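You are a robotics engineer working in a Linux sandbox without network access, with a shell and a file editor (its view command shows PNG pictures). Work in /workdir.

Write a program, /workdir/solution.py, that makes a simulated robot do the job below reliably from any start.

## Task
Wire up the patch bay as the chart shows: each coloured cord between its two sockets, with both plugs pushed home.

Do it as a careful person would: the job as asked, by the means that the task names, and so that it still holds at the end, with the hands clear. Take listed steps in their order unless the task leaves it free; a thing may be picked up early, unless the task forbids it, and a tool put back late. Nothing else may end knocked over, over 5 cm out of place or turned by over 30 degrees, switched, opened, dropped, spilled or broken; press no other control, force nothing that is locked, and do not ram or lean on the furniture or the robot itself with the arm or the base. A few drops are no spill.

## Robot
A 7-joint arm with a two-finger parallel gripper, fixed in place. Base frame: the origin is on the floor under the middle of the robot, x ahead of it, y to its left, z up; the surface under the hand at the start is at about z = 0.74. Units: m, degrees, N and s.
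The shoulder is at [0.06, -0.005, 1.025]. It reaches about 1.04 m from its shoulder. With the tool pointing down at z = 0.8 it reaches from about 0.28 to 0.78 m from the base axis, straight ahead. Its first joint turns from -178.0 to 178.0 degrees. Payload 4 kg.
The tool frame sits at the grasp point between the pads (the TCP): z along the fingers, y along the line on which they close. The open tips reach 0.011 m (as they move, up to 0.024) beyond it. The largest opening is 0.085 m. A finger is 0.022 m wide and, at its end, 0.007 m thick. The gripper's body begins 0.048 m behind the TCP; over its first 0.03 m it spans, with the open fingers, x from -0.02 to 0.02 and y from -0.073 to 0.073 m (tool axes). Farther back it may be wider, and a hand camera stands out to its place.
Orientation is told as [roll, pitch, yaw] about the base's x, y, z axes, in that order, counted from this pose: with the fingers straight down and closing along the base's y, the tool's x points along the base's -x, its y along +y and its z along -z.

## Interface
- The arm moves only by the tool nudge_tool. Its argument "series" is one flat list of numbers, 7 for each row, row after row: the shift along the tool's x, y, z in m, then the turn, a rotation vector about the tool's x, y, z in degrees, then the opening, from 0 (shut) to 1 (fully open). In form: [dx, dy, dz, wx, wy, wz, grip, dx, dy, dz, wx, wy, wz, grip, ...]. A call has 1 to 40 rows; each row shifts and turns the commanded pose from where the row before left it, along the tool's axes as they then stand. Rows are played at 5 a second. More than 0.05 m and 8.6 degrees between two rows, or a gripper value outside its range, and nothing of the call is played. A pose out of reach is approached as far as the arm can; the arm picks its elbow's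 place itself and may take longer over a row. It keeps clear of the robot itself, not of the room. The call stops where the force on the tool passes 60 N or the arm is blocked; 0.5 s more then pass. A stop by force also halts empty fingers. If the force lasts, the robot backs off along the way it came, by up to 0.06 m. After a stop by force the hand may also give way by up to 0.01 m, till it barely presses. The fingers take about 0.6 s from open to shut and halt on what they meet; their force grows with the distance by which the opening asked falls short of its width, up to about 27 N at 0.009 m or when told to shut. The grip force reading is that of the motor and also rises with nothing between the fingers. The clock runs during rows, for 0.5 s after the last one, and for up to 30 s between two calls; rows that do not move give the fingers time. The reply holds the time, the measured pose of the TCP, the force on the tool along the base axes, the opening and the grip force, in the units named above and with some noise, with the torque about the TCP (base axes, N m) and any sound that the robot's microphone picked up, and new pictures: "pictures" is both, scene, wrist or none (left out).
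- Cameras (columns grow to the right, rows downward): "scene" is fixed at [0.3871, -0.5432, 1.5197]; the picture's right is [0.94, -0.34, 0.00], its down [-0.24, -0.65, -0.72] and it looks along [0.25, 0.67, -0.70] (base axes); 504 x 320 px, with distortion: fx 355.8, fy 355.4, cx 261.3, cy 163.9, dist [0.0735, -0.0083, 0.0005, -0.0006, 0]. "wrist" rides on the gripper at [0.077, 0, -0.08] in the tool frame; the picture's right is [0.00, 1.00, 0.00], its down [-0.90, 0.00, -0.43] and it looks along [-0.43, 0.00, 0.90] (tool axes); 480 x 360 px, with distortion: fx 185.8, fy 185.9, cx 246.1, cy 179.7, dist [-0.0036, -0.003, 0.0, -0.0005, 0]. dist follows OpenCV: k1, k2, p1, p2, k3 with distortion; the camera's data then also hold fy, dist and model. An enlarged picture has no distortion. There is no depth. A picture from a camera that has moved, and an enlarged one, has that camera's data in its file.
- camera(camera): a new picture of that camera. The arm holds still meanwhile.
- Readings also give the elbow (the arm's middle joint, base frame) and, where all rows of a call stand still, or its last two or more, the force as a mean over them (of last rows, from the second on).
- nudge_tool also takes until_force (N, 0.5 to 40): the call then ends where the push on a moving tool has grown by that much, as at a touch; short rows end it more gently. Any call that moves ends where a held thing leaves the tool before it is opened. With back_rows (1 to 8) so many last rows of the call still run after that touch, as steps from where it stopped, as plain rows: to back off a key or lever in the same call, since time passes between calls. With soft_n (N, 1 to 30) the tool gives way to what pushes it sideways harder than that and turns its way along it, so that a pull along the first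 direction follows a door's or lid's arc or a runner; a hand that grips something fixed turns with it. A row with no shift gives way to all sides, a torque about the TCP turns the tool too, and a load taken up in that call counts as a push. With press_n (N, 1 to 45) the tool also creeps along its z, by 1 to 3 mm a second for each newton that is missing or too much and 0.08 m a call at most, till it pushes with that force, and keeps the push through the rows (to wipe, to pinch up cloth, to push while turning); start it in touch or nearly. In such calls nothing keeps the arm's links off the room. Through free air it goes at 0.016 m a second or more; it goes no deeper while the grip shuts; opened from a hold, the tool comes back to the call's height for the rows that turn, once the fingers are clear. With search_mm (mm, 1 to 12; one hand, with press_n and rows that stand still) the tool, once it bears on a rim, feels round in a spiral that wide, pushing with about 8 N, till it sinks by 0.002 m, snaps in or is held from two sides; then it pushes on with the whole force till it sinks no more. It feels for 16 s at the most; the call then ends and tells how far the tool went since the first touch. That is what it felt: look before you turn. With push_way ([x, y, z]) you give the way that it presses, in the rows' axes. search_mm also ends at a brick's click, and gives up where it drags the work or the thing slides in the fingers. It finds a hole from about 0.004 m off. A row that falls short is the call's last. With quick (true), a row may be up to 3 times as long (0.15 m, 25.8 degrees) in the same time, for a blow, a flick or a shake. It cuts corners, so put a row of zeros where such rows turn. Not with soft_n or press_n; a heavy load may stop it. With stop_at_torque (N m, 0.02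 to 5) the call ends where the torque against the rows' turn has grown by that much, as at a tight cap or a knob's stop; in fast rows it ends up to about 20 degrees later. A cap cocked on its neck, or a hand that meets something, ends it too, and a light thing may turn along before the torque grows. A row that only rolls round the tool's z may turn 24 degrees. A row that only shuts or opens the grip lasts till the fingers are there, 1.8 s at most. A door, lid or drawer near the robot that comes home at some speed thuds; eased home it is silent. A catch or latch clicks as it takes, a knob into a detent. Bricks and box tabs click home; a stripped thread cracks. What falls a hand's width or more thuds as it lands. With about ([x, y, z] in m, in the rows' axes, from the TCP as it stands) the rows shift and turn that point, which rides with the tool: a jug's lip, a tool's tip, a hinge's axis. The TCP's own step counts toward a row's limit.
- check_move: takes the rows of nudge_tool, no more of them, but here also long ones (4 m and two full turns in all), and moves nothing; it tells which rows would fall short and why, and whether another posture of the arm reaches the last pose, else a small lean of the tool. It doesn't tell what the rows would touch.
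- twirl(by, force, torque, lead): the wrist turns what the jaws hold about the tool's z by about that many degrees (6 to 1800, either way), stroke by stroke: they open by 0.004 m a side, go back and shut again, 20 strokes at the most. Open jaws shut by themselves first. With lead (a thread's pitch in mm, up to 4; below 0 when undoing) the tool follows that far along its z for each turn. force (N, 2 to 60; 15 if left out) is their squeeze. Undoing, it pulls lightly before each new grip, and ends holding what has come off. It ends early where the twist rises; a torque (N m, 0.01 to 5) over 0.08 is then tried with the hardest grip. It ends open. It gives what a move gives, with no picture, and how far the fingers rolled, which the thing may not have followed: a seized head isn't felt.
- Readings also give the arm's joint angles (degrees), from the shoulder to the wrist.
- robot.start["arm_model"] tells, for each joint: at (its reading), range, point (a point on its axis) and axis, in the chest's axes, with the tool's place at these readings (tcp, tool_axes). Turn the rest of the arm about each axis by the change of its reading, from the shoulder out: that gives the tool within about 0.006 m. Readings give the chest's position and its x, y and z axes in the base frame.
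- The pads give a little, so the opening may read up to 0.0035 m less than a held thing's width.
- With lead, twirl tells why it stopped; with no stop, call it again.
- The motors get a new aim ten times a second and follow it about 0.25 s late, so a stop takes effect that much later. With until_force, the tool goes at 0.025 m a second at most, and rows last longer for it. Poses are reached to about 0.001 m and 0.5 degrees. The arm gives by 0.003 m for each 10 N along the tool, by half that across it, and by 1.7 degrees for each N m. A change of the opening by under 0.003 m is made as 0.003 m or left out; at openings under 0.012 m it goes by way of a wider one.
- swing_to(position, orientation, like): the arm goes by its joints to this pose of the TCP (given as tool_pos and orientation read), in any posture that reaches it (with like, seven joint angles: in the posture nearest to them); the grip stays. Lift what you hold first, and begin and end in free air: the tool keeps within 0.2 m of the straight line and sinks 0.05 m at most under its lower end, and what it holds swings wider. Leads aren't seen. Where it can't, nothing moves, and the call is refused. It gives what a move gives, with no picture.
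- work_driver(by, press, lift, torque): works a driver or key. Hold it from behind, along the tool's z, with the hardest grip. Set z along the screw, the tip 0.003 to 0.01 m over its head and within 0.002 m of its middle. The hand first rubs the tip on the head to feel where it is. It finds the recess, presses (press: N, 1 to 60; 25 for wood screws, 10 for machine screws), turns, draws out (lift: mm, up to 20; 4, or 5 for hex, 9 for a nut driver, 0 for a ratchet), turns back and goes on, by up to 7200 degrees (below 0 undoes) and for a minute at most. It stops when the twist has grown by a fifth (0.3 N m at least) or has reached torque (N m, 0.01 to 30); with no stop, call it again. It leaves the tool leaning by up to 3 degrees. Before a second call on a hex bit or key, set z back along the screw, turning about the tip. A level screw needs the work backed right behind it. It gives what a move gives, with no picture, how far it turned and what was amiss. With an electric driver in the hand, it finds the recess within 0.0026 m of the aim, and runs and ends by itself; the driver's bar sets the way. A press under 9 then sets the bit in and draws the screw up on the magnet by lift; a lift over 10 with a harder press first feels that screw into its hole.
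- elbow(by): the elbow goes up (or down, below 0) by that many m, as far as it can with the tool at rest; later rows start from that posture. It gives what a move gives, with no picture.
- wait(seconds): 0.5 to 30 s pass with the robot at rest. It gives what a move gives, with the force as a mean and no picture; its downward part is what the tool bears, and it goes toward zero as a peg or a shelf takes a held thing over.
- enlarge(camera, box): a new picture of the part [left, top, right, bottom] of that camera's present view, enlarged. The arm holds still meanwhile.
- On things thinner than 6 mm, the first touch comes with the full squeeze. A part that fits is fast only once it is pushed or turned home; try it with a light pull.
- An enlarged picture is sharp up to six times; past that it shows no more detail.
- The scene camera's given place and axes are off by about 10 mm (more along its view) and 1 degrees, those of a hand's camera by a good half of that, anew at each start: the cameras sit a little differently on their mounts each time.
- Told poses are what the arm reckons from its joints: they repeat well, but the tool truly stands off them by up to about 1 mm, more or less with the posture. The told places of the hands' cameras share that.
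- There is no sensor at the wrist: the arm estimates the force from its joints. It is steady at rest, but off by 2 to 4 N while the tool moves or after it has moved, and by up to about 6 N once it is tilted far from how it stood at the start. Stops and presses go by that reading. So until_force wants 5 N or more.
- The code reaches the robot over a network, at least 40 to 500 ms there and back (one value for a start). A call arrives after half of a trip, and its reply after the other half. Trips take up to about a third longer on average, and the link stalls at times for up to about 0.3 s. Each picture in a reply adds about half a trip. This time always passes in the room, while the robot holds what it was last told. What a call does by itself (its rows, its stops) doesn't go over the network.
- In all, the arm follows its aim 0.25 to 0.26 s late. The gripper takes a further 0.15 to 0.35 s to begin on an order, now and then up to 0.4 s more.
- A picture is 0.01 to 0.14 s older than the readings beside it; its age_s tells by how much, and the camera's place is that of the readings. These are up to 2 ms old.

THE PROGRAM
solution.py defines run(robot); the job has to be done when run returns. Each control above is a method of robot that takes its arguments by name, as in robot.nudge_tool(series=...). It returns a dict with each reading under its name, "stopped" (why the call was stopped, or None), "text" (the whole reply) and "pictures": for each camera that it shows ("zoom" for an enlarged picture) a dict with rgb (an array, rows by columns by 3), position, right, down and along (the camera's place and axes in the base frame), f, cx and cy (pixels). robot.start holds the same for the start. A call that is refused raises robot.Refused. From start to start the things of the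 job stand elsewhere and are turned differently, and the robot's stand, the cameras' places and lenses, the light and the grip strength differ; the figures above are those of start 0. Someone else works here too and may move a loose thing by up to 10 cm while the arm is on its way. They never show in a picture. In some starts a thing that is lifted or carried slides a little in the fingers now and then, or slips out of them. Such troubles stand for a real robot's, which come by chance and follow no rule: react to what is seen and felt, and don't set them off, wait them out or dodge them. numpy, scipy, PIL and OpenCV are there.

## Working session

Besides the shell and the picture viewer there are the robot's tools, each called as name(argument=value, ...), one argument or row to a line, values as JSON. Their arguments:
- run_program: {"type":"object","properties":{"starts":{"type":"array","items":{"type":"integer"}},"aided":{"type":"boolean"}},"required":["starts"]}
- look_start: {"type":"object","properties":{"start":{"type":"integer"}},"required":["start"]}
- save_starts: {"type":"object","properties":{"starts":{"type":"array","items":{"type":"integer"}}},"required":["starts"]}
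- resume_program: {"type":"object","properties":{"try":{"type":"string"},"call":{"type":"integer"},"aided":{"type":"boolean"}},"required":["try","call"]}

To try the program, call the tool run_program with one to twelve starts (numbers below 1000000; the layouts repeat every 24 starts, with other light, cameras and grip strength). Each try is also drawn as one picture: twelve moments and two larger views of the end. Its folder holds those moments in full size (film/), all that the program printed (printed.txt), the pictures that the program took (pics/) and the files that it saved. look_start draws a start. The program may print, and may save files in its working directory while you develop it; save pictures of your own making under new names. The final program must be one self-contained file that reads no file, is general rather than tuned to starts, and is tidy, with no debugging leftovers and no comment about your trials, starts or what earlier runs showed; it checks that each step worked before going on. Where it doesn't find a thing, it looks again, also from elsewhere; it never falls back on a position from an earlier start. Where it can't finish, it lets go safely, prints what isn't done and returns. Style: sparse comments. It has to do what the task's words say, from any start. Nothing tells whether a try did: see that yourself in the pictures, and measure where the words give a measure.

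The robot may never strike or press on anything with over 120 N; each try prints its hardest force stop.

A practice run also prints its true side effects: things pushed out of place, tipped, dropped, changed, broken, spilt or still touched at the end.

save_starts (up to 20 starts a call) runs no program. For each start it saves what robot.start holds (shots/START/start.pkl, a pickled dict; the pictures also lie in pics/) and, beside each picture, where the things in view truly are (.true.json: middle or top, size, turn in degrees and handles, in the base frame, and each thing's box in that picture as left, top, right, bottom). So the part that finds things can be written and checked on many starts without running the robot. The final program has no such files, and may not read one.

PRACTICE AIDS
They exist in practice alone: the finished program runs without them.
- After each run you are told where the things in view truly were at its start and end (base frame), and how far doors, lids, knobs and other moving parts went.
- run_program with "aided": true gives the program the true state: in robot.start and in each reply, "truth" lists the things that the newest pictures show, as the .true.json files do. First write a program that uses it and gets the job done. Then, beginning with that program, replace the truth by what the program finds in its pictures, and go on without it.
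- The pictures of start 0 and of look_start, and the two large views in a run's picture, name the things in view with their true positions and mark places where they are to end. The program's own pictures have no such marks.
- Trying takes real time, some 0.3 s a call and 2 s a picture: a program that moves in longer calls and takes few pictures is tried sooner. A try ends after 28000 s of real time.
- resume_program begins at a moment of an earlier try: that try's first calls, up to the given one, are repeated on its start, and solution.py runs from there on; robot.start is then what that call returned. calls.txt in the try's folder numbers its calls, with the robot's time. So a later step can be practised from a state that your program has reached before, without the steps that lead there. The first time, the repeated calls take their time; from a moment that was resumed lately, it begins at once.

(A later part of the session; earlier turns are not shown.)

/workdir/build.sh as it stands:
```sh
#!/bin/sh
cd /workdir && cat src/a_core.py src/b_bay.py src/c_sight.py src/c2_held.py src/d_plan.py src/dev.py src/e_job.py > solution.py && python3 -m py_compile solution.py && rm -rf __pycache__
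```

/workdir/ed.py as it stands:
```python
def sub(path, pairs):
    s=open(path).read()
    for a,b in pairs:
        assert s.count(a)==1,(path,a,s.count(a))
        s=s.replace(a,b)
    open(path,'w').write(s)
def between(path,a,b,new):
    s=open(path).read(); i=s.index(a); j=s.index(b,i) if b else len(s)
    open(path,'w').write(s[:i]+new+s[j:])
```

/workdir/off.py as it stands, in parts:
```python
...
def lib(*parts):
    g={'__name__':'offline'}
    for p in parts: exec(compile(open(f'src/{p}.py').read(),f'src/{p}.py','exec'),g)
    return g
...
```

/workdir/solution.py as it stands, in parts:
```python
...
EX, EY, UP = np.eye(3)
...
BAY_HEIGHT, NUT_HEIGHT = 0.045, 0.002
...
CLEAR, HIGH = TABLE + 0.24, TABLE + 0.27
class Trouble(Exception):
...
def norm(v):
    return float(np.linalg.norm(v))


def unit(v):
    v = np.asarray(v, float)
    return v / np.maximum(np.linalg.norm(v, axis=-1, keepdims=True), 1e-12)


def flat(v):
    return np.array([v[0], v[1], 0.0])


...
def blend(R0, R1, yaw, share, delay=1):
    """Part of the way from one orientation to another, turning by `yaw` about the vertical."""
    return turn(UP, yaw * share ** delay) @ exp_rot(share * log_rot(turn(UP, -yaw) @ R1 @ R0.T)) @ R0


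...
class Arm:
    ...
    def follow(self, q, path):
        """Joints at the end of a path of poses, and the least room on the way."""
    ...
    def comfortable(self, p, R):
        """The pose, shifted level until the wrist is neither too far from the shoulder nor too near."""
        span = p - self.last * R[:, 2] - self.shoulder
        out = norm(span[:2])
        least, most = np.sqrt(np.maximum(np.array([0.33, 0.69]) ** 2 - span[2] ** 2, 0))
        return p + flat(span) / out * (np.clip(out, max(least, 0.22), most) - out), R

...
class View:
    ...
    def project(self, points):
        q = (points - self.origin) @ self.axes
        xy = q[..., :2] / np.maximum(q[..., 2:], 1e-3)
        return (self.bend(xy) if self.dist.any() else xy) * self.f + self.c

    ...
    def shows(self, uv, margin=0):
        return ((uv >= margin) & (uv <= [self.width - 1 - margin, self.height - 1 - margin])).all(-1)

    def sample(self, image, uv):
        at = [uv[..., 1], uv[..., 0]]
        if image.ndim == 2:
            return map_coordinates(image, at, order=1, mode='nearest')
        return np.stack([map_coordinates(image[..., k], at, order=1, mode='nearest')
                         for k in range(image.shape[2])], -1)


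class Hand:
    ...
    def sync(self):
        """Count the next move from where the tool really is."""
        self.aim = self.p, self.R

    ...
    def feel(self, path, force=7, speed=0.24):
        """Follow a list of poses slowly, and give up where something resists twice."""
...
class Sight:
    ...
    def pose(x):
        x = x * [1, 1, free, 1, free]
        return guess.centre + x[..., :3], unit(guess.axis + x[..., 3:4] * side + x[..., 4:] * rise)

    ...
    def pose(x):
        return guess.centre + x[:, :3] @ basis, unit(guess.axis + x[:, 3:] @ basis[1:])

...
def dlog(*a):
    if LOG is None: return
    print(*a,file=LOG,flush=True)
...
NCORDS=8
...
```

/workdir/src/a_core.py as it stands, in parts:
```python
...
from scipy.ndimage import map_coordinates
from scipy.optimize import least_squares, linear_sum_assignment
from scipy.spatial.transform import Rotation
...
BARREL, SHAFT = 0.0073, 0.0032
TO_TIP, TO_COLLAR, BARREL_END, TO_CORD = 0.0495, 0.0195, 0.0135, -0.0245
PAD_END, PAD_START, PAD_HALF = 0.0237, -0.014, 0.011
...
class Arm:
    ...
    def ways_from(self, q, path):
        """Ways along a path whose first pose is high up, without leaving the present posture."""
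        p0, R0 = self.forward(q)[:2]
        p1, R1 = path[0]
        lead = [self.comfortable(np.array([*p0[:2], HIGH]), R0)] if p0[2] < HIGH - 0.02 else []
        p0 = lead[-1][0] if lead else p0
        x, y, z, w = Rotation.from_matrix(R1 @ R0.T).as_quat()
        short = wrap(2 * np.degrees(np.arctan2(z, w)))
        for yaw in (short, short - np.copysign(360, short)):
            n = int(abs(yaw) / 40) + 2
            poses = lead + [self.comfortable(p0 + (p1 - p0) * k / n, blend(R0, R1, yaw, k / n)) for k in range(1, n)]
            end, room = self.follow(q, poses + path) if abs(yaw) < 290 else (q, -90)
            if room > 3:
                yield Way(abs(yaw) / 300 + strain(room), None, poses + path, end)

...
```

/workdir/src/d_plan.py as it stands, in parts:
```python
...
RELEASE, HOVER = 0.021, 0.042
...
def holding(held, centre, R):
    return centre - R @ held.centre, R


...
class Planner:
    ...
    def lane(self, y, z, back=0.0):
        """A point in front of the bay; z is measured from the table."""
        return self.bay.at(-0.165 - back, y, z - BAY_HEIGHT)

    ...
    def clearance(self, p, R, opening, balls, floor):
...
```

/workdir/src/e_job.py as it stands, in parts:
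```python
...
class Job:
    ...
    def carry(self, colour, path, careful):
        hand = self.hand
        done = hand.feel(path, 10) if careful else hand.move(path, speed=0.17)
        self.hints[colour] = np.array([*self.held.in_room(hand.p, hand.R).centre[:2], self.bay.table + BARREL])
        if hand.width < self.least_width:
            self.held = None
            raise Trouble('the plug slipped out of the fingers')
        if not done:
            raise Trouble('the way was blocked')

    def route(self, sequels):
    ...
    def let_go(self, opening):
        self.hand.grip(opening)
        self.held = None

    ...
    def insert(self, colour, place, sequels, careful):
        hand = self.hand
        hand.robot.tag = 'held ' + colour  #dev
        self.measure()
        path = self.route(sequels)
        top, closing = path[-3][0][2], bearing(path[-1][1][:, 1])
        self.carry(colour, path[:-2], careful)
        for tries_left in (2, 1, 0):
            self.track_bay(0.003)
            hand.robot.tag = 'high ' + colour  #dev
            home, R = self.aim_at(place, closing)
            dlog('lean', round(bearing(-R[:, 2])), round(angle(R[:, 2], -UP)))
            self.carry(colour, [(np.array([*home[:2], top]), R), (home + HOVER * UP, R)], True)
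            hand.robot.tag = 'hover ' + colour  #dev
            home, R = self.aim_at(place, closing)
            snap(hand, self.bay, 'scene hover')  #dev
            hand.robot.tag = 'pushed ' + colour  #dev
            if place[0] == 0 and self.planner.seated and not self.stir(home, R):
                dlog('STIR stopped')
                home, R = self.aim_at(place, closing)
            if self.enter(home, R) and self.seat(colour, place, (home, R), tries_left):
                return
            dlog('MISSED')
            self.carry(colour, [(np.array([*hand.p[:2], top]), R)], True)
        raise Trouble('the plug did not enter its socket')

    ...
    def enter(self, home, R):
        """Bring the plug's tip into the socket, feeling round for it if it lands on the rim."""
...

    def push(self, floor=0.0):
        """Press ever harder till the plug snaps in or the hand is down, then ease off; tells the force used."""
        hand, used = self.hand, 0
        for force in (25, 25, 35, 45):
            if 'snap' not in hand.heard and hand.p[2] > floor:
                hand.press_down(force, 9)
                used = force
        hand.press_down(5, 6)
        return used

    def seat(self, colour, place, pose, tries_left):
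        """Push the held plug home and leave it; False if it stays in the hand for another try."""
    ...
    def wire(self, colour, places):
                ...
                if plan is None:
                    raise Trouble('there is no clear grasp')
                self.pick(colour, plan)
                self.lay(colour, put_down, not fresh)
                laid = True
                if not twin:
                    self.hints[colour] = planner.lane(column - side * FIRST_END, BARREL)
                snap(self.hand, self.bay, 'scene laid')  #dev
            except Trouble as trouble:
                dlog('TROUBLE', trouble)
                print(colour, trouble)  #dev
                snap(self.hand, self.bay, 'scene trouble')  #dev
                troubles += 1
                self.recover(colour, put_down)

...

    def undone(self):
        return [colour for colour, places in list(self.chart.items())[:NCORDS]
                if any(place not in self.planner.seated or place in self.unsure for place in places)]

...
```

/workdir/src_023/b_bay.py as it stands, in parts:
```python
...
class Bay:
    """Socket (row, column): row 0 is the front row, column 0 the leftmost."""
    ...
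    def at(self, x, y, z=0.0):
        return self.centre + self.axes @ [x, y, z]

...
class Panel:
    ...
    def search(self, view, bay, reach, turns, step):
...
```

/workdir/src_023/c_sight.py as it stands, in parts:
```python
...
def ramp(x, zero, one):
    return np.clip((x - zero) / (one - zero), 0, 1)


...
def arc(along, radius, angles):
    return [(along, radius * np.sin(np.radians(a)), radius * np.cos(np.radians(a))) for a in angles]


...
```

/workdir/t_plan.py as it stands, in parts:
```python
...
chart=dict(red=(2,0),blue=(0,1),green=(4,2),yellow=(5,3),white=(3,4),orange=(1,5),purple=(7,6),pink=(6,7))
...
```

```bash
cd /workdir; f(){ sed -E 's/ q=\[[^]]*\]//; s/ real [0-9\/]*//; s/stops so far: [0-9]*, the hardest at [0-9]* N( \| )?//' | cut -c1-150; }; sed -n '/#104 /,$p' runs/026_start41/log.txt | f; cat runs/025_start41/log.txt | tail -3 | f; cat runs/025_start41/printed.txt
```

```text
  #104 nu t=258 p=[631, 246, 864] o=[0, 0, 91] F=[-1, 1, 1] w=0.0084 
  #105 nu t=260 p=[630, 247, 846] o=[0, 0, 91] F=[-1, 1, 2] w=0.0084 stopped in row 7: TOUCH
SHOULDER touch [-0.3  0.3  1.9] 0.0084 True
  #106 nu t=262 p=[630, 247, 843] o=[-1, 0, 91] F=[-4, 0, 27] w=0.0088 
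  #107 nu t=264 p=[630, 247, 843] o=[0, 0, 91] F=[-1, 1, 5] w=0.0084 
SHOULDER pushed [-0.7  0.4 -0.8] 0.0084 
  #108 enlarge picture shoulder
  #109 nu t=266 p=[630, 247, 843] o=[0, 0, 91] F=[0, 1, 0] w=0.0204 
  #110 nu t=266 p=[630, 247, 843] o=[0, 0, 91] F=[0, 1, 0] w=0.0204 
  #111 nu t=268 p=[630, 229, 838] o=[0, -31, 91] F=[-1, 1, -1] w=0.0204 
  #112 nu t=269 p=[630, 229, 838] o=[0, -31, 91] F=[-1, 1, -1] w=0.0204 
  #113 nu t=270 p=[631, 231, 826] o=[0, -32, 91] F=[0, 0, 0] w=0.0204 
  #114 nu t=271 p=[630, 231, 826] o=[0, -32, 91] F=[-2, 0, -1] w=0.0132 
  #115 nu t=274 p=[631, 230, 864] o=[0, -32, 91] F=[0, 0, 0] w=0.0132 heard: pop
  #116 nu t=275 p=[631, 230, 864] o=[0, -32, 91] F=[0, 0, 0] w=0.0132 
UNPLUG [ 0.1 -0.6 42.2] [0.5 0.1 0.4] 0.0132
  #117 enlarge picture unplugged
MISSED
  #118 nu t=277 p=[632, 230, 903] o=[0, -32, 91] F=[-1, -1, -2] w=0.0132 
  #119 enlarge picture high red
measured 0.53 [-3.   0.2 26. ] 56.6
  in hand: believed [-3.  0. 26.] 57 true [-2.   0.  25.2] 58 tip err [ 0.8  0.1 -0.2] z 0.869
  #120 nu t=280 p=[631, 229, 868] o=[0, -33, 91] F=[-1, 0, -1] w=0.0132 
  #121 enlarge picture hover red
measured 0.57 [-3.1  0.3 25.8] 57.0
  in hand: believed [-3.1  0.  25.8] 57 true [-2.6  0.  24.6] 57 tip err [-0.7  0.7 -0.8] z 0.835
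  #122 nu t=282 p=[631, 230, 862] o=[0, -33, 91] F=[0, 1, -1] w=0.0132 
  #123 nu t=284 p=[631, 229, 843] o=[0, -34, 91] F=[0, -1, 3] w=0.0132 
touch [ 0.1 -0.4 16.6]
  #124 nu t=286 p=[630, 229, 825] o=[-1, -34, 92] F=[1, 0, 24] w=0.0132 heard: snap
  #125 nu t=288 p=[630, 230, 825] o=[0, -34, 91] F=[2, 0, 4] w=0.0132 
pushed [-1.   0.5 -1.5] 35 snap
  #126 nu t=290 p=[630, 230, 825] o=[0, -34, 91] F=[0, -1, -2] w=0.0212 
  #127 nu t=293 p=[629, 246, 861] o=[1, 0, 91] F=[0, 1, 0] w=0.0212 
  #128 nu t=294 p=[629, 245, 860] o=[1, 0, 91] F=[0, 1, 0] w=0.0212 
  #129 nu t=294 p=[630, 246, 864] o=[0, 0, 91] F=[0, 0, -2] w=0.0212 
  #130 nu t=296 p=[630, 246, 865] o=[0, 0, 91] F=[0, 1, -2] w=0.0084 
  #131 nu t=298 p=[630, 246, 843] o=[0, 0, 91] F=[1, 1, 2] w=0.0084 stopped in row 7: TOUCH
SHOULDER touch [-0.7 -0.1 -0.6] 0.0084 True
  #132 nu t=300 p=[630, 246, 843] o=[0, 0, 91] F=[2, 2, 4] w=0.0088 
SHOULDER pushed [-0.9 -0.2 -0.8] 0.0088 
  #133 enlarge picture shoulder
  #134 nu t=301 p=[630, 246, 841] o=[0, 0, 91] F=[1, 2, 0] w=0.0204 
  #135 nu t=302 p=[630, 246, 841] o=[0, 0, 91] F=[1, 2, 0] w=0.0204 
  #136 nu t=304 p=[629, 246, 885] o=[0, 0, 91] F=[2, 1, -1] w=0.0204 
  #137 nu t=308 p=[630, 246, 980] o=[0, 0, 91] F=[1, 1, -2] w=0.0204 
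  #138 enlarge picture scene end
```

resume_program(
  try="023_start41",
  call=575,
  aided=true,
)

```text
start 41: the program ran to its end; ended at 1370 s after 101 calls; force stops 0; side effects: none; picture: runs/027_start41/film.png
truly, at the start (base frame, m): orange patch cord middle [0.589, -0.179, 0.752]; orange jack plug middle [0.572, -0.061, 0.756], turned -179.0 degrees; orange jack plug middle [0.606, -0.061, 0.756], turned -180.0 degrees; green patch cord middle [0.581, 0.539, 0.752]; green jack plug middle [0.572, 0.42, 0.756], turned 3.0 degrees; green jack plug middle [0.605, 0.423, 0.756], turned 3.0 degrees; red patch cord middle [0.655, 0.544, 0.752]; red jack plug middle [0.645, 0.425, 0.756], turned 3.0 degrees; red jack plug middle [0.679, 0.427, 0.756], turned -176.0 degrees; white patch cord middle [0.729, 0.548, 0.752]; white jack plug middle [0.719, 0.43, 0.756], turned 3.0 degrees; white jack plug middle [0.753, 0.432, 0.756], turned 3.0 degrees; purple patch cord middle [0.803, 0.553, 0.752]; purple jack plug middle [0.793, 0.434, 0.756], turned 3.0 degrees; purple jack plug middle [0.827, 0.436, 0.756], turned -176.0 degrees; blue patch cord middle [0.663, -0.179, 0.752]
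truly, at the end (base frame, m): orange patch cord middle [0.563, 0.162, 0.787]; orange jack plug middle [0.552, 0.254, 0.747], turned 162.0 degrees; orange jack plug middle [0.462, 0.127, 0.747], turned -76.0 degrees; green patch cord middle [0.733, 0.233, 0.809]; green jack plug middle [0.662, 0.193, 0.796], turned 174.0 degrees; green jack plug middle [0.683, 0.246, 0.796], turned -111.0 degrees; red patch cord middle [0.622, 0.279, 0.816]; red jack plug middle [0.631, 0.246, 0.792], turned -65.0 degrees; red jack plug middle [0.682, 0.322, 0.792], turned -163.0 degrees; white patch cord middle [0.729, 0.548, 0.752]; white jack plug middle [0.72, 0.43, 0.756], turned 3.0 degrees; white jack plug middle [0.753, 0.432, 0.756], turned 2.0 degrees; purple patch cord middle [0.803, 0.553, 0.752]; purple jack plug middle [0.793, 0.434, 0.756], turned -173.0 degrees; purple jack plug middle [0.827, 0.437, 0.756], turned -176.0 degrees; blue patch cord middle [0.631, 0.26, 0.841]
True {(0, 1)}
```

```bash
cd /workdir; grep -vE "^  #" runs/027_start41/log.txt | cut -c1-150 | head -40; ./build.sh; sed -n '/    def seat/,/    def comb/p' src/e_job.py
```

```text
pushed [-11.9  -5.8 -53.8] 45 
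measured 0.00 [-20.5   1.1  12. ] 81.9
  in hand: believed [-5.7  0.  19.2] 58 true [-28.3  -0.2  -9.9] 58 tip err [ -3.1   3.1 -36.7] z 0.776
SHOULDER touch [-0.4 -0.4 -8.5] 0.01 False
SHOULDER pushed [ -2.1  -1.5 -17.1] 0.01 
COMB eased 0.0 0.0
COMB down [  6.4 -20.9 -33.8]
COMB along [ -5.2  21.2 -33.6]
COMB down [ -5.5  20.9 -35.9]
COMB along [  5.7 -21.3 -33.8]
SHOULDER touch [ 0.6 -0.5 -7.7] 0.01 False
SHOULDER pushed [ -2.5  -2.  -21.8] 0.01 
COMB eased 0.0 0.0
COMB down [ 21.7  -5.4 -33.9]
COMB along [-22.    5.9 -33.1]
COMB down [-21.9   5.8 -35.8]
COMB along [  5.5  -1.9 -33.5]
SHOULDER touch [ 0.3 -0.8 -7.9] 0.01 False
SHOULDER pushed [ -2.3  -2.4 -20.8] 0.01 
COMB eased 0.0 0.0
COMB down [  6.1 -22.3 -29. ]
COMB along [ -7.2  22.3 -27.6]
COMB down [ -7.2  22.  -37.3]
COMB along [  4.1 -16.6 -33.6]
SHOULDER touch [ 0.3 -0.3 -8.7] 0.01 False
SHOULDER pushed [ -2.9  -2.  -23.4] 0.01 
    def seat(self, colour, place, pose, tries_left):
        """Push the held plug home and leave it; False if it stays in the hand for another try."""
        hand, held, level = self.hand, self.held, self.planner.plug_in(place).centre[2]
        force = self.push()
        dlog('pushed', ((self.held.in_room(hand.p, hand.R).centre - self.planner.plug_in(place).centre) * 1000).round(1), force, hand.heard)
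        if 'snap' not in hand.heard:
            self.measure()
        proud = self.held.in_room(hand.p, hand.R).centre[2] - level
        if 'snap' not in hand.heard and proud > ENTERED:
            return False
        self.let_go(RELEASE)
        self.planner.seated[place] = colour
        home = 'snap' in hand.heard and force <= 25 and -0.003 < proud < 0.001
        if not home and self.stays_proud(place, bearing(pose[1][:, 1])) and tries_left and self.unplug(*pose):
            self.held = held
            self.unsure.discard(place)
            del self.planner.seated[place]
            return False
        self.back_off()
        return True

    def stays_proud(self, place, closing):
        """Press the plug between the open fingers till it is felt to be home; True if nothing helps."""
        hand = self.hand
        self.unsure.add(place)
        for attempt, twist in enumerate((0, 0, 60, 0)):
            poses = self.planner.shoulders(place, [closing + twist * share for share in (1, -1, 0.5, -0.5, 0)])
            p, R = next(((p, R) for p, R in poses if self.arm.follow(hand.q, [(p + 0.02 * UP, R), (p, R)])[1] > 2), (None, None))
            if p is None or not hand.feel([(p + 0.02 * UP, R)], 10):
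                return False
            if attempt:
                self.comb(p, R)
            if self.press_shoulder(p, R):
                self.unsure.discard(place)
                return False
        return True

    def press_shoulder(self, p, R):
        """Push a plug with the fingertips closed behind its barrel; tells whether it is home."""
        hand = self.hand
        hand.rest()
        hand.move([(p + 0.02 * UP, R)])
        hand.grip(0.009)
        hand.heard = ''
        hand.move([(p - 0.008 * UP, R)], speed=0.02, until_force=7)
        dlog('SHOULDER touch', ((hand.p - p) * 1000).round(1), hand.width, hand.stopped)
        self.push(p[2] - 0.0005)
        dlog('SHOULDER pushed', ((hand.p - p) * 1000).round(1), hand.width, hand.heard)
        snap_held(hand, 'shoulder')  #dev
        home = -0.003 < hand.p[2] - p[2] < 0.0003 and hand.width < 0.0125
        hand.grip(RELEASE)
        hand.rest()
        return home

    def unplug(self, p, R):
        """Draw a plug out again, so that a cord that is wound round it slips off."""
        hand, grasp, out = self.hand, (p + 0.003 * UP, R), (p + HOVER * UP, R)
        if hand.feel([(p + 0.02 * UP, R)], 10):
            hand.rest()
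            hand.feel([grasp], 10)
        if not hand.near(*grasp):
            return False
        before = hand.force
        hand.grip(0)
        if abs(hand.width - 2 * BARREL) < 0.003:
            hand.move([out], speed=0.025, until_force=25)
            hand.rest()
            dlog('UNPLUG', ((hand.p - p) * 1000).round(1), hand.force - before, hand.width)
            snap_held(hand, 'unplugged')  #dev
            if hand.near(*out) and norm(hand.force - before) < 7 and hand.width > self.least_width:
                return True
            hand.move([grasp], speed=0.025, until_force=25)
        hand.grip(RELEASE)
        return False

    def comb(self, p, R):
```

```bash
cd /workdir; cat src/b_bay.py src/c_sight.py
```

```text
# ---------------------------------------------------------------- the bay

class Bay:
    """Socket (row, column): row 0 is the front row, column 0 the leftmost."""

    GRID = np.array([[(row - 0.5) * ROW_GAP, (3.5 - col) * PITCH, 0.0] for row in (0, 1) for col in range(8)])

    def __init__(self, centre, yaw):
        self.centre, self.yaw = np.array(centre, float), float(yaw)
        self.axes = turn(UP, yaw)
        self.table = self.centre[2] - BAY_HEIGHT

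    def at(self, x, y, z=0.0):
        return self.centre + self.axes @ [x, y, z]

    def local(self, points):
        return (points - self.centre) @ self.axes

    def covers(self, points):
        return (np.abs(self.local(points)[..., :2]) < BAY_HALF).all(-1)

    def hides(self, point, eye):
        rise = self.centre[2] - point[2]
        return rise > 0 and self.covers(point + (eye - point) * rise / (eye[2] - point[2]))

    def floors(self, points):
        """The heights on which a thing at these points may lie, lowest first."""
        return self.table + np.where(self.covers(points)[..., None], BAY_HEIGHT, [0, MAT_HEIGHT])

    def discs(self):
        return self.centre + self.GRID @ self.axes.T

    def socket(self, place):
        return self.discs()[8 * place[0] + place[1]] + NUT_HEIGHT * UP


def bright_discs(view, level):
    """Pixel centres of round, light patches of a socket's size on a dark ground."""
    grey = cv2.resize(view.rgb.min(2), None, fx=3, fy=3, interpolation=cv2.INTER_CUBIC)
    middle = np.percentile(grey, 60)
    found = []
    for gain in (1.0, 0.85, 1.15, 0.7, 1.35, 1.6):
        mask = (grey > min(gain * middle, 240)).astype(np.uint8)
        for line in cv2.findContours(mask, cv2.RETR_LIST, cv2.CHAIN_APPROX_NONE)[0]:
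            area = -cv2.contourArea(line, True)
            if area < 120 or len(line) > 900:
                continue
            centre, (a, b), _ = cv2.fitEllipse(line)
            if not a > 0.3 * b or abs(area / (np.pi * a * b / 4) - 1) > 0.04:
                continue
            rim = view.on_level((line[::4, 0] - 1) / 3, level)[:, :2]
            radii = np.linalg.norm(rim - rim.mean(0), axis=1)
            uv = (np.array(centre) - 1) / 3
            if 0.0075 < radii.mean() < 0.0125 and radii.std() < 0.13 * radii.mean() \
                    and all(norm(uv - other) > a / 6 for other in found):
                found.append(uv)
    return np.array(found).reshape(-1, 2)


def match_grid(points, least):
    """The bay whose sockets best explain points on its top, or None."""
    best, best_score = None, least - 0.5
    xy, grid = points[:, :2], Bay.GRID[:, :2]
    for i, j in zip(*np.nonzero(xy[:, None, 1] > xy[None, :, 1])):
        along = xy[i] - xy[j]
        steps = round(norm(along) / PITCH)
        if not 2 <= steps <= 4 or abs(norm(along) / steps / PITCH - 1) > 0.1:
            continue
        c, s = along[[1, 0]] / (steps * PITCH)
        shape = grid @ np.array([[c, -s], [s, c]])
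        guess = xy[i] + shape[None] - shape[:, None]
        gaps = np.linalg.norm(guess[:, :, None] - xy, axis=-1).min(2)
        scores = np.clip(1.3 - gaps / 0.008, 0, 1).sum(1)
        k = scores.argmax()
        if scores[k] > best_score:
            best_score = scores[k]
            best = Bay([*guess[k].mean(0), points[0, 2]], -np.degrees(np.arctan2(s, c)))
    return best


def pair_discs(view, discs, bay, reach):
    if not len(discs):
        return np.zeros(0, int), discs
    gaps = np.linalg.norm(bay.discs()[:, None] - view.on_level(discs, bay.centre[2]), axis=2)
    hit = np.nonzero(gaps.min(1) < reach)[0]
    return hit, discs[gaps.argmin(1)[hit]]


def calibrate(views, bay):
    """Fit the camera's mount and the bay's place to several views of the sockets."""
    discs = [bright_discs(view, bay.centre[2]) for view in views]
    x = np.r_[np.zeros(6), bay.centre, bay.yaw]

    def misses(x, pairs):
        model = Bay(x[6:9], x[9]).discs()
        out = [x[:3] / 0.05, x[3:6] / 0.1]
        for view, (hit, uv) in zip(views, pairs):
            view.correct(x[:6])
            out.append((view.project(model[hit]) - uv).ravel() * views[0].f[0] / view.f[0])
        return np.concatenate(out)

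    pairs = []
    for view, seen in zip(views, discs):
        view.correct(x[:6])
        own = match_grid(view.on_level(seen, bay.centre[2]), 12) if len(seen) else None
        agrees = own is not None and norm(own.centre - bay.centre) < 0.03
        pairs.append(pair_discs(view, seen, own, 0.008 if agrees else 0) if own else pair_discs(view, seen, bay, 0))
    for reach in (0.004, 0.002, 0.002):
        fit = least_squares(misses, x, args=(pairs,), loss='soft_l1', f_scale=0.4, x_scale='jac')
        x = fit.x
        misses(x, pairs)
        bay = Bay(x[6:9], x[9])
        pairs = [pair_discs(view, seen, bay, reach) for view, seen in zip(views, discs)]
    return x[:6], bay, sum(len(hit) >= 10 for hit, _ in pairs), float(np.median(np.abs(fit.fun)))


def markings(view, bay, half, step):
    """The light markings around the bay as seen from straight above, and where they could be seen."""
    x, y = np.meshgrid(*[np.arange(-n, n + 1) * step for n in np.round(half / step)], indexing='ij')
    points = bay.centre + x[..., None] * bay.axes[:, 0] + y[..., None] * bay.axes[:, 1]
    uv = view.project(points).astype(np.float32)
    light = np.log(cv2.remap(view.rgb.min(2).astype(np.float32), uv, None, cv2.INTER_LINEAR) + 25)
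    seen = cv2.erode(np.uint8(view.shows(uv) & (view.depth(points) > 0.05)), np.ones((9, 9), np.uint8))
    detail = cv2.GaussianBlur(light, (0, 0), 0.0012 / step) - cv2.GaussianBlur(light, (0, 0), 0.004 / step)
    return np.tanh(detail / 0.15) * seen, np.float32(seen)


class Panel:
    """Remembers how the bay's top looks, to find it again when its sockets are covered."""

    def __init__(self, views, bay):
        self.looks = {}
        for step in (0.001, 0.002):
            marks, seen = np.sum([markings(view, bay, BAY_HALF - 0.002, step) for view in views], 0)
            self.looks[step] = marks / np.maximum(seen, 1)

    def search(self, view, bay, reach, turns, step):
        look, found = self.looks[step], []
        for yaw in turns:
            turned = Bay(bay.centre, bay.yaw + yaw)
            marks = markings(view, turned, BAY_HALF - 0.002 + reach, step)[0]
            scores = cv2.matchTemplate(marks, look, cv2.TM_CCORR) / np.sum(look * look)
            at = np.unravel_index(scores.argmax(), scores.shape)
            found.append((float(scores[at]), Bay(turned.at(*(at - (np.array(scores.shape) - 1) / 2) * step), turned.yaw)))
        return max(found, key=lambda item: item[0])

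    def find(self, view, bay):
        """Where the bay stands now, and how well the picture shows it."""
        fine = np.arange(-1.5, 1.6, 0.5)
        score, here = self.search(view, bay, 0.004, fine, 0.001)
        if score < 0.45:
            far_score, far = self.search(view, self.search(view, bay, 0.13, np.arange(-40, 41, 2), 0.002)[1], 0.004, fine, 0.001)
            if far_score > 1.2 * score:
                return far_score, far
        return score, here

# ---------------------------------------------------------------- plugs and chart in pictures

# Hue, saturation and spread of hue, with the table's grey as neutral.
COLOURS = {'red': (358, 0.68, 10), 'orange': (22, 0.70, 8), 'yellow': (48, 0.69, 10), 'green': (131, 0.47, 18),
           'blue': (224, 0.63, 15), 'purple': (265, 0.42, 16), 'pink': (335, 0.33, 14), 'white': None}


class Plug:
    """A plug by the middle of its barrel and the direction of its tip."""

    def __init__(self, centre, axis, score=1.0):
        self.centre, self.axis, self.score = np.array(centre, float), unit(axis), score

    def at(self, along):
        return self.centre + along * self.axis

    def in_tool(self, p, R):
        return Plug((self.centre - p) @ R, self.axis @ R, self.score)

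    def in_room(self, p, R):
        return Plug(p + R @ self.centre, R @ self.axis, self.score)

    def balls(self):
        outline = ((46, 3.2), (38, 3.2), (30, 3.2), (22, 3.2), (13, 7), (7, 7.3), (0, 7.3), (-7, 7.3), (-13, 5.5),
                   (-21, 4), (-28, 3))
        return np.array([[*self.at(along / 1000), radius / 1000] for along, radius in outline])


def underside(centre, axis):
    rise, reach = axis[..., 2], np.hypot(axis[..., 0], axis[..., 1])
    return centre[..., 2] + np.minimum(-BARREL_END * np.abs(rise) - BARREL * reach, (TO_TIP - SHAFT) * rise - SHAFT)


def ramp(x, zero, one):
    return np.clip((x - zero) / (one - zero), 0, 1)


def tints(rgb):
    a, b = rgb[..., 0] - (rgb[..., 1] + rgb[..., 2]) / 2, (rgb[..., 1] - rgb[..., 2]) * 0.866
    value = rgb.max(-1) + 1e-3
    return np.degrees(np.arctan2(b, a)), np.hypot(a, b) / value, value


def likeness(view, grey, colour, width, leeway=1):
    """How much each pixel looks like the colour, for things about `width` pixels wide."""
    rgb = cv2.GaussianBlur((view.rgb / grey).astype(np.float32), (0, 0), max(0.6, width / 30))
    hue, saturation, value = tints(rgb)
    if COLOURS[colour]:
        own_hue, own_saturation, spread = COLOURS[colour]
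        like = ramp(np.abs(wrap(hue - own_hue)) / leeway, 1.5 * spread, 0.7 * spread) * ramp(value, 0.08, 0.2)
        like *= ramp(saturation / own_saturation, 0.4, 0.8) * ramp(saturation / own_saturation / leeway, 2.0, 1.6)
    else:
        shrink = min(1.0, 5 / width)
        small = cv2.resize(np.uint8(np.clip(value * 100, 0, 255)), None, fx=shrink, fy=shrink,
                           interpolation=cv2.INTER_AREA)
        ground = cv2.resize(cv2.medianBlur(small, 23), (view.width, view.height)) / 100 + 1e-3
        like = ramp(value / ground, 1.06, 1.25) * ramp(saturation / leeway, 0.24, 0.14) * ramp(value * leeway, 0.45, 0.75)
    return cv2.GaussianBlur(like.astype(np.float32), (0, 0), max(0.5, width / 22))


def blobs(like, least, most):
    """Middles and radii of the thickest patches, thickest first."""
    room = cv2.GaussianBlur(cv2.distanceTransform(np.uint8(like > 0.45), cv2.DIST_L2, 5), (0, 0), least / 2)
    peak = (room >= cv2.dilate(room, np.ones((3, 3), np.uint8))) & (room > least) & (room < most)
    found = []
    for v, u in sorted(zip(*np.nonzero(peak)), key=lambda at: -room[at]):
        if all(np.hypot(u - other[0], v - other[1]) > 1.6 * other[2] for other in found):
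            found.append((u, v, room[v, u]))
    return np.array(found, float).reshape(-1, 3)


def arc(along, radius, angles):
    return [(along, radius * np.sin(np.radians(a)), radius * np.cos(np.radians(a))) for a in angles]


# Points (along, across, towards the camera; mm) on a plug's barrel, beside it, on its metal and on its tail.
PATTERN = [[point for along in (-11.5, -6, 0, 6, 12) for point in arc(along, 7.3, (-56, -27, 0, 27, 56))],
           [(along, side * across, 0) for side in (1, -1) for along, across in
            ((-9, 8.6), (0, 8.6), (9, 8.6), (-9, 11), (0, 11), (9, 11), (-16.5, 7), (-21, 7))],
           arc(15.2, 6.7, (-55, -25, 25, 55)) + arc(18, 6.7, (-45, 45)) + [(26, 4.5, 0), (26, -4.5, 0), (42, 0, 3), (54, 0, 0)],
           [(-16.5, 0, 4.5), (-20, 0, 4), (-24, 0, 3), (-30, 0, 2.3)]]
PATTERN_POINTS = np.concatenate(PATTERN) / 1000
PATTERN_PARTS = np.repeat(np.diag([1 / len(part) for part in PATTERN]), [len(part) for part in PATTERN], 0)


class Sight:
    """One picture, searched for plugs of one colour that lie about as far away as `near`."""

    def __init__(self, view, grey, colour, near, leeway=1):
        self.view = view
        self.width = 2 * BARREL * view.f[0] / max(view.depth(near), 0.05)
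        self.like = likeness(view, grey, colour, self.width, leeway)

    def spots(self):
        return blobs(self.like, 0.23 * self.width, 0.95 * self.width)[:30, :2]

    def match(self, centres, axes):
        across = unit(np.cross(axes, centres - self.view.origin))
        frames = np.stack([axes, across, np.cross(axes, across)], -2)
        uv = self.view.project(centres[..., None, :] + PATTERN_POINTS @ frames)
        barrel, beside, metal, tail = np.moveaxis(self.view.sample(self.like, uv) @ PATTERN_PARTS, -1, 0)
        seen = self.view.shows(uv[..., :len(PATTERN[0]), :]).mean(-1)
        return seen * barrel * (1 - 0.7 * beside) * (1 - 0.7 * metal) * (0.55 + 0.45 * tail)


def climb(score, spread, rounds=9, samples=160):
    """The offsets near zero that score best, found by sampling ever more narrowly."""
    random = np.random.default_rng(0)
    best, cover = np.zeros(len(spread)), np.diag(np.square(spread))
    for _ in range(rounds):
        tries = best + random.standard_normal((samples, len(best))) @ np.linalg.cholesky(cover).T
        tries[0] = best
        good = tries[np.argsort(-score(tries))[:samples // 8]]
        best, cover = good.mean(0), 0.3 * cover + np.cov(good.T)
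    return best


def fit_plug(sights, guess, bay, free=True):
    """Refine a plug's pose; unless free, its height and slope stay as they are."""
    side = unit(np.cross(UP, guess.axis) + 1e-6 * EX)
    rise = np.cross(guess.axis, side)

    def pose(x):
        x = x * [1, 1, free, 1, free]
        return guess.centre + x[..., :3], unit(guess.axis + x[..., 3:4] * side + x[..., 4:] * rise)

    def match(centres, axes):
        return np.mean([sight.match(centres, axes) for sight in sights], 0)

    def score(x):
        centres, axes = pose(x)
        gaps = underside(centres, axes)[:, None] - bay.floors(centres)
        return match(centres, axes) - 0.04 * ramp(np.abs(gaps).min(1), 0, 0.004) - ramp(-gaps[:, 0], 0.001, 0.03)

    centre, axis = pose(climb(score, [0.003, 0.003, 0.004, 0.15, 0.2]))
    return Plug(centre, axis, float(match(centre, axis)))


def rested(sights, plug, bay):
    """The plug laid flat on the level that suits it best, unless the pictures show it otherwise."""
    x, y, _ = bay.local(plug.centre)
    floors = bay.floors(plug.centre)
    bias = 0.002 if x > -0.09 and abs(y) > BAY_HALF[1] else -0.001
    floor = floors[np.abs(plug.centre[2] + bias - BARREL - floors).argmin()]
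    if abs(plug.axis[2]) > 0.25 or abs(plug.centre[2] - BARREL - floor) > 0.007:
        return plug
    level = fit_plug(sights, Plug([*plug.centre[:2], floor + BARREL], flat(plug.axis)), bay, False)
    return level if level.score > plug.score - 0.02 or underside(plug.centre, plug.axis) < floor - 0.001 else plug


def crossing(a, u, b, v):
    """Where two rays pass each other, and how closely."""
    s, t = np.linalg.lstsq(np.column_stack([u, -v]), b - a, rcond=None)[0]
    return (a + s * u + b + t * v) / 2, norm(a + s * u - b - t * v)


def find_plugs(sights, bay, allowed):
    """Plugs seen in one or two pictures, best first; one picture shows only those on a level."""
    spots = [sight.spots() for sight in sights]
    seeds = [point for sight, uv in zip(sights, spots) for level in bay.table + np.array([0, MAT_HEIGHT, BAY_HEIGHT])
             for point in sight.view.on_level(uv, level + BARREL)
             if np.abs(bay.floors(point) - level).min() < 1e-4 and not bay.hides(point, sight.view.origin)]
    slopes = (0, -30)
    if len(sights) > 1:
        a, b = sights[0].view, sights[-1].view
        pairs = [crossing(a.origin, u, b.origin, v) for u in a.rays(spots[0]) for v in b.rays(spots[-1])]
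        seeds += [point for point, gap in pairs if gap < 0.008 and 0.003 < point[2] - bay.floors(point)[0] < 0.2]
        slopes = (0, 25, -20, -40, -60, -80)
    axes = np.array([heading(way) * np.cos(np.radians(slope)) + UP * np.sin(np.radians(slope))
                     for slope in slopes for way in range(0, 360, 15)])
    axes, slides = np.tile(axes, (3, 1)), np.repeat([0, -0.005, 0.005], len(axes))[:, None]
    guesses = []
    for seed in filter(allowed, seeds):
        centres = seed + slides * axes
        scores = np.mean([sight.match(centres, axes) for sight in sights], 0)
        guesses.append(Plug(centres[scores.argmax()], axes[scores.argmax()], scores.max()))
    found = [fit_plug(sights, guess, bay, len(sights) > 1) for guess in distinct(guesses, 0.004)[:7]
             if guess.score > 0.25]
    found = [rested(sights, plug, bay) if len(sights) > 1 else plug for plug in found if allowed(plug.centre)]
    for sight in sights:
        found = distinct(found, 0.009, sight.view.origin)
    return found


def distinct(plugs, apart, eye=None):
    """The best of plugs that lie close together, or behind each other as seen from the eye."""
    kept = []
    for plug in sorted(plugs, key=lambda plug: -plug.score):
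        gaps = [plug.centre - other.centre for other in kept]
        if eye is not None:
            gaps = [np.cross(gap, unit(plug.centre - eye)) for gap in gaps]
        if all(norm(gap) > apart for gap in gaps):
            kept.append(plug)
    return kept


def chart_dots(view, grey, near):
    """For each colour, the two patches that look most like dots on a dark ground."""
    size = 0.02 * view.f[0] / view.depth(near)
    _, saturation, value = tints(cv2.GaussianBlur((view.rgb / grey).astype(np.float32), (0, 0), 1.0))
    ring = np.array([heading(way)[:2] for way in range(0, 360, 15)])
    dots = {}
    for colour in COLOURS:
        like, found = likeness(view, grey, colour, size), []
        for u, v, radius in blobs(like, 0.2 * size, 0.9 * size)[:40]:
            around = np.array([u, v]) + (1.5 * radius + 2.5) * ring
            dark = (view.sample(value, around) < 0.8 * value[int(v), int(u)]) & (view.sample(saturation, around) < 0.3)
            if dark.mean() > 0.55:
                found.append((dark.mean() * min(radius, 0.45 * size), u, v))
        dots[colour] = np.array(sorted(found)[-2:]).reshape(-1, 3)[:, 1:]
    return dots


def read_dots(view, dots):
    """The chart's colours and dots, socket by socket; None unless they form two even rows of eight."""
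    if any(len(pair) < 2 for pair in dots.values()):
        return None
    names, uv = np.repeat(list(dots), 2), np.concatenate(list(dots.values()))
    rays = view.rays(uv)
    rows = np.argsort(rays[:, 2] / rays[:, 0]).reshape(2, 8)
    order = np.concatenate([row[np.argsort(-rays[row, 1] / rays[row, 0])] for row in rows])
    grid = Bay.GRID[:, :2]
    H = cv2.findHomography(uv[order], grid)[0]
    if H is None or np.abs(cv2.perspectiveTransform(uv[order][None], H)[0] - grid).max() > 0.2 * PITCH:
        return None
    return [str(name) for name in names[order]], rays[order]


def standing(sights, home):
    """How well the best picture shows a plug upright in a socket, and the least it stands proud in a good one."""
    lifts = np.arange(-0.003, 0.0225, 0.001)
    shifts = np.array([[x, y, 0] for x in (-0.001, 0, 0.001) for y in (-0.001, 0, 0.001)])
    centres = home.centre + lifts[:, None, None] * UP + shifts
    scores = np.array([sight.match(centres, np.broadcast_to(home.axis, centres.shape)).max(1) for sight in sights])
    proud = [lifts[own >= 0.9 * own.max()].mean() for own in scores if own.max() >= 0.55 * scores.max()]
    return float(scores.max()), float(min(proud))
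```

```bash
cd /workdir; python3 - <<'E'
from ed import *
sub('src/e_job.py',[
('''        if hand.width < self.least_width:
            self.held = None
            raise Trouble('the plug slipped out of the fingers')
        if not done:
            raise Trouble('the way was blocked')
''','''        self.check_grip()
        if not done:
            raise Trouble('the way was blocked')

    def check_grip(self):
        if self.hand.width < self.least_width:
            self.held = None
            raise Trouble('the plug slipped out of the fingers')
'''),
('''            if self.enter(home, R) and self.seat(colour, place, (home, R), tries_left):
''','''            entered = self.enter(home, R)
            self.check_grip()
            if entered and self.seat(colour, place, (home, R), tries_left):
'''),
("    def push(self, floor=0.0):","    def push(self, floor):"),
("        force = self.push()\n","        force = self.push(pose[0][2] - 0.004)\n"),
("                print(colour, trouble)  #dev\n","                print('%s cord: %s' % (colour, trouble))\n"),
('''    except Trouble as trouble:
        print('Stopped:', trouble)
''','''    except (Trouble, robot.Refused) as trouble:
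        print('Stopped:', trouble)
        job.give_up()
'''),
('''    def undone(self):
''','''    def give_up(self):
        """Set down what is held, and leave the hand open and as clear as it will come."""
        hand = self.hand
        hand.sync()
        if self.held:
            hand.feel([(np.array([*hand.p[:2], self.bay.table + 0.02]), hand.R)])
        self.let_go(0.028)
        hand.feel([(np.array([*hand.p[:2], max(hand.p[2], CLEAR)]), hand.R)])

    def undone(self):
'''),
])
E
cat > strip.py <<'E'
import re
src=''.join(open(f'src/{p}.py').read() for p in 'a_core b_bay c_sight c2_held d_plan e_job'.split())
src=src.replace('list(self.chart.items())[:NCORDS]','self.chart.items()')
lines=[l for l in src.split('\n') if not l.strip().startswith('dlog(') and '#dev' not in l]
open('solution.py','w').write('\n'.join(lines).rstrip()+'\n')
E
python3 strip.py; python3 -m py_compile solution.py; python3 -m pyflakes solution.py 2>&1 | head; python3 - <<'E'
import ast,re
s=open('/workdir/solution.py').read(); t=ast.parse(s)
names=[n.name for n in ast.walk(t) if isinstance(n,(ast.FunctionDef,ast.ClassDef))]
names+=[x.id for n in t.body if isinstance(n,ast.Assign) for tt in n.targets for x in ast.walk(tt) if isinstance(x,ast.Name)]
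names+=[a.asname or a.name for n in t.body if isinstance(n,(ast.Import,ast.ImportFrom)) for a in n.names]
print('unused',[n for n in set(names) if len(re.findall(r'\b'+n+r'\b',s))<2 and not n.startswith('__')])
import builtins
for f in ast.walk(t):
    if isinstance(f,ast.FunctionDef):
        st={x.id for x in ast.walk(f) if isinstance(x,ast.Name) and isinstance(x.ctx,ast.Store)}|{a.arg for a in f.args.args}
        ld={x.id for x in ast.walk(f) if isinstance(x,ast.Name) and isinstance(x.ctx,ast.Load)}
        u=st-ld-{'_','self'}
        if u: print(f.name,'unused locals',u)
allst={x.id for x in ast.walk(t) if isinstance(x,ast.Name) and isinstance(x.ctx,ast.Store)}|{a.arg for a in ast.walk(t) if isinstance(a,ast.arg)}|set(names)|set(dir(builtins))|{'trouble'}
print('undefined',{x.id for x in ast.walk(t) if isinstance(x,ast.Name)}-allst)
L=s.split('\n'); print(len(L),'long:',[(i+1,len(l)) for i,l in enumerate(L) if len(l)>120])
print([l.strip() for l in L if '#' in l and '----' not in l])
E
./build.sh
```

```text
python3.13: No module named pyflakes
unused ['TO_CORD', 'linear_sum_assignment']
ways_from unused locals {'x', 'y'}
undefined set()
1752 long: [(564, 122), (572, 129), (633, 122), (656, 128), (828, 125), (1088, 129), (1089, 127), (1110, 129), (1137, 131), (1167, 129), (1181, 122), (1236, 129), (1237, 128), (1265, 125), (1373, 121), (1551, 129), (1621, 121)]
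['# Sizes of the parts, in metres.', 'YIELD = 0.00055  # how far the arm gives for each newton', "# Hue, saturation and spread of hue, with the table's grey as neutral.", "# Points (along, across, towards the camera; mm) on a plug's barrel, beside it, on its metal and on its tail.", "# A plug's edges (mm): bows round it, from the tip and the black ring backwards, and stretches of its sides.", '# The cord leaves the hand opposite its lean: best towards its other end, and away from the lane.', "# Turning late keeps the hand's back out of the loops that hang over the bay's front."]
```

```bash
cd /workdir; python3 - <<'E'
from ed import *
sub('src/a_core.py',[("from scipy.optimize import least_squares, linear_sum_assignment","from scipy.optimize import least_squares"),
("TO_TIP, TO_COLLAR, BARREL_END, TO_CORD = 0.0495, 0.0195, 0.0135, -0.0245","TO_TIP, TO_COLLAR, BARREL_END = 0.0495, 0.0195, 0.0135"),
("        x, y, z, w = Rotation.from_matrix(R1 @ R0.T).as_quat()","        z, w = Rotation.from_matrix(R1 @ R0.T).as_quat()[2:]")])
E
python3 strip.py; awk 'length>120{print NR": "$0}' solution.py; ./build.sh
```

```text
564:             found.append((float(scores[at]), Bay(turned.at(*(at - (np.array(scores.shape) - 1) / 2) * step), turned.yaw)))
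572:             far_score, far = self.search(view, self.search(view, bay, 0.13, np.arange(-40, 41, 2), 0.002)[1], 0.004, fine, 0.001)
633:         like = ramp(value / ground, 1.06, 1.25) * ramp(saturation / leeway, 0.24, 0.14) * ramp(value * leeway, 0.45, 0.75)
656:            arc(15.2, 6.7, (-55, -25, 25, 55)) + arc(18, 6.7, (-45, 45)) + [(26, 4.5, 0), (26, -4.5, 0), (42, 0, 3), (54, 0, 0)],
828:     a, b = [cv2.remap(image, np.float32(uv.reshape(len(uv), -1, 2)), None, cv2.INTER_LINEAR, borderMode=cv2.BORDER_REPLICATE)
1088:                     path = [holding(held, point, blend(R, end, yaw, min(1, (k + 1) / 6), 2.5)) for k, point in enumerate(points)]
1089:                     paths.append((cost + abs(yaw) / 200, path + [holding(held, home + rise * UP, end) for rise in (HOVER, 0)]))
1110:         return np.array([*point[:2], min(point[2], top[2] + np.sqrt(max(0.245 ** 2 - norm(flat(point - top)) ** 2, 0.06 ** 2)))])
1137:                 path += [holding(held, self.lane(y + trail * rest, z, np.interp(z, (0.05, 0.25), backs[::-1])), end) for rest, z in
1167:             if self.clearance(*goal, RELEASE, balls, self.bay.table) > 0 and self.arm.follow(self.hand.q, [(p, R), goal])[1] > 0:
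1181:             poses = sorted([(p + side * 0.1 * base, R) for side in (1, -1)], key=lambda pose: norm(pose[0] - self.hand.p))
1236:         table = np.array([bay.at(x, y, -BAY_HEIGHT) for x in np.arange(-0.2, -0.09, 0.01) for y in np.arange(-0.15, 0.15, 0.01)])
1237:         pixels = [view.sample(view.rgb.astype(float), uv[view.shows(uv)]) for view in views[:2] for uv in [view.project(table)]]
1265:                     along, up = unit(points[0] + points[8] - points[7] - points[15]), points[8:].mean(0) - points[:8].mean(0)
1373:             path = [(p + 0.06 * UP, R)] * int(p[2] < CLEAR - 0.08) + [self.arm.comfortable(np.array([*p[:2], CLEAR]), R)]
1551:             p, R = next(((p, R) for p, R in poses if self.arm.follow(hand.q, [(p + 0.02 * UP, R), (p, R)])[1] > 2), (None, None))
1621:         twins = [other for other, colour in planner.seated.items() if colour == planner.seated[place] and other != place]
```

```bash
cd /workdir; python3 - <<'E'
from ed import *
sub('src/b_bay.py',[
("            found.append((float(scores[at]), Bay(turned.at(*(at - (np.array(scores.shape) - 1) / 2) * step), turned.yaw)))\n",
 "            shift = (at - (np.array(scores.shape) - 1) / 2) * step\n            found.append((float(scores[at]), Bay(turned.at(*shift), turned.yaw)))\n"),
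("            far_score, far = self.search(view, self.search(view, bay, 0.13, np.arange(-40, 41, 2), 0.002)[1], 0.004, fine, 0.001)\n",
 "            rough = self.search(view, bay, 0.13, np.arange(-40, 41, 2), 0.002)[1]\n            far_score, far = self.search(view, rough, 0.004, fine, 0.001)\n")])
sub('src/c_sight.py',[
("        like = ramp(value / ground, 1.06, 1.25) * ramp(saturation / leeway, 0.24, 0.14) * ramp(value * leeway, 0.45, 0.75)\n",
 "        like = ramp(value / ground, 1.06, 1.25) * ramp(value * leeway, 0.45, 0.75)\n        like *= ramp(saturation / leeway, 0.24, 0.14)\n"),
("arc(18, 6.7, (-45, 45)) + [(26,","arc(18, 6.7, (-45, 45))\n           + [(26,")])
sub('src/c2_held.py',[
("None, cv2.INTER_LINEAR, borderMode=cv2.BORDER_REPLICATE)\n            for uv in sides]","None, cv2.INTER_LINEAR,\n                      borderMode=cv2.BORDER_REPLICATE) for uv in sides]")])
sub('src/d_plan.py',[
("""                    path = [holding(held, point, blend(R, end, yaw, min(1, (k + 1) / 6), 2.5)) for k, point in enumerate(points)]
                    paths.append((cost + abs(yaw) / 200, path + [holding(held, home + rise * UP, end) for rise in (HOVER, 0)]))
""","""                    path = [holding(held, point, blend(R, end, yaw, min(1, (k + 1) / 6), 2.5))
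                            for k, point in enumerate(points)]
                    path += [holding(held, home + rise * UP, end) for rise in (HOVER, 0)]
                    paths.append((cost + abs(yaw) / 200, path))
"""),
("        return np.array([*point[:2], min(point[2], top[2] + np.sqrt(max(0.245 ** 2 - norm(flat(point - top)) ** 2, 0.06 ** 2)))])\n",
 "        rise = np.sqrt(max(0.245 ** 2 - norm(flat(point - top)) ** 2, 0.06 ** 2))\n        return np.array([*point[:2], min(point[2], top[2] + rise)])\n"),
("""                path += [holding(held, self.lane(y + trail * rest, z, np.interp(z, (0.05, 0.25), backs[::-1])), end) for rest, z in
                         ((0.27, 0.35), (0.16, 0.25), (0.07, 0.13), (0.02, 0.05), (0, height + 0.01), (0, height))]
""","""                descent = (0.27, 0.35), (0.16, 0.25), (0.07, 0.13), (0.02, 0.05), (0, height + 0.01), (0, height)
                path += [holding(held, self.lane(y + trail * rest, z, np.interp(z, (0.05, 0.25), backs[::-1])), end)
                         for rest, z in descent]
"""),
("            if self.clearance(*goal, RELEASE, balls, self.bay.table) > 0 and self.arm.follow(self.hand.q, [(p, R), goal])[1] > 0:\n",
 "            clear = self.clearance(*goal, RELEASE, balls, self.bay.table) > 0\n            if clear and self.arm.follow(self.hand.q, [(p, R), goal])[1] > 0:\n"),
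("            poses = sorted([(p + side * 0.1 * base, R) for side in (1, -1)], key=lambda pose: norm(pose[0] - self.hand.p))\n",
 "            poses = [(p + side * 0.1 * base, R) for side in (1, -1)]\n            poses.sort(key=lambda pose: norm(pose[0] - self.hand.p))\n")])
sub('src/e_job.py',[
("""        table = np.array([bay.at(x, y, -BAY_HEIGHT) for x in np.arange(-0.2, -0.09, 0.01) for y in np.arange(-0.15, 0.15, 0.01)])
        pixels = [view.sample(view.rgb.astype(float), uv[view.shows(uv)]) for view in views[:2] for uv in [view.project(table)]]
""","""        table = np.array([bay.at(x, y, -BAY_HEIGHT)
                          for x in np.arange(-0.2, -0.09, 0.01) for y in np.arange(-0.15, 0.15, 0.01)])
        pixels = [view.sample(view.rgb.astype(float), uv[view.shows(uv)])
                  for view in views[:2] for uv in [view.project(table)]]
"""),
("                    along, up = unit(points[0] + points[8] - points[7] - points[15]), points[8:].mean(0) - points[:8].mean(0)\n                    normal = unit(np.cross(up, along))\n",
 "                    along = unit(points[0] + points[8] - points[7] - points[15])\n                    normal = unit(np.cross(points[8:].mean(0) - points[:8].mean(0), along))\n"),
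("            path = [(p + 0.06 * UP, R)] * int(p[2] < CLEAR - 0.08) + [self.arm.comfortable(np.array([*p[:2], CLEAR]), R)]\n",
 "            path = [(p + 0.06 * UP, R)] if p[2] < CLEAR - 0.08 else []\n            path.append(self.arm.comfortable(np.array([*p[:2], CLEAR]), R))\n"),
("""            p, R = next(((p, R) for p, R in poses if self.arm.follow(hand.q, [(p + 0.02 * UP, R), (p, R)])[1] > 2), (None, None))
""","""            poses = ((p, R) for p, R in poses if self.arm.follow(hand.q, [(p + 0.02 * UP, R), (p, R)])[1] > 2)
            p, R = next(poses, (None, None))
"""),
("        twins = [other for other, colour in planner.seated.items() if colour == planner.seated[place] and other != place]\n",
 "        twins = [other for other in self.chart[planner.seated[place]] if other != place and other in planner.seated]\n")])
E
python3 strip.py; awk 'length>120{print NR": "$0}' solution.py; python3 -m py_compile solution.py; ./build.sh; timeout 300 python3 t_plan.py | head -5; rm -rf src_028; cp -r src src_028; ./build.sh; tail -12 solution.py
```

```text
0.635 0.24
   red fetch look  8 cost 0.73 g 0.60 tilt -20 camdir -100 zdir [ 0.06  0.34 -0.94] swing False end lean -90 0.2 0.3 0.2
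   red A look  35 cost 0.30 g 0.00 tilt 59 camdir -90 zdir [ 0.   -0.87 -0.5 ] swing False end lean -90 0.0 0.1 0.1
   red B look  18 cost 1.76 g 0.65 tilt 53 camdir 115 zdir [-0.34  0.72 -0.6 ] swing False end lean 135 0.1 0.1 1.1
   blue fetch look  57 cost 0.29 g 0.22 tilt 0 camdir 90 zdir [ 0.  0. -1.] swing False end lean -180 0.1 0.3 0.1


def run(robot):
    robot = Spy(robot)  #dev
    job = Job(robot)
    try:
        job.run()
    except (Trouble, robot.Refused) as trouble:
        print('Stopped:', trouble)
        job.give_up()
    undone = job.undone() if job.chart else ['all cords']
    print('Not done: ' + ', '.join(undone) if undone else 'All cords are wired.')
```

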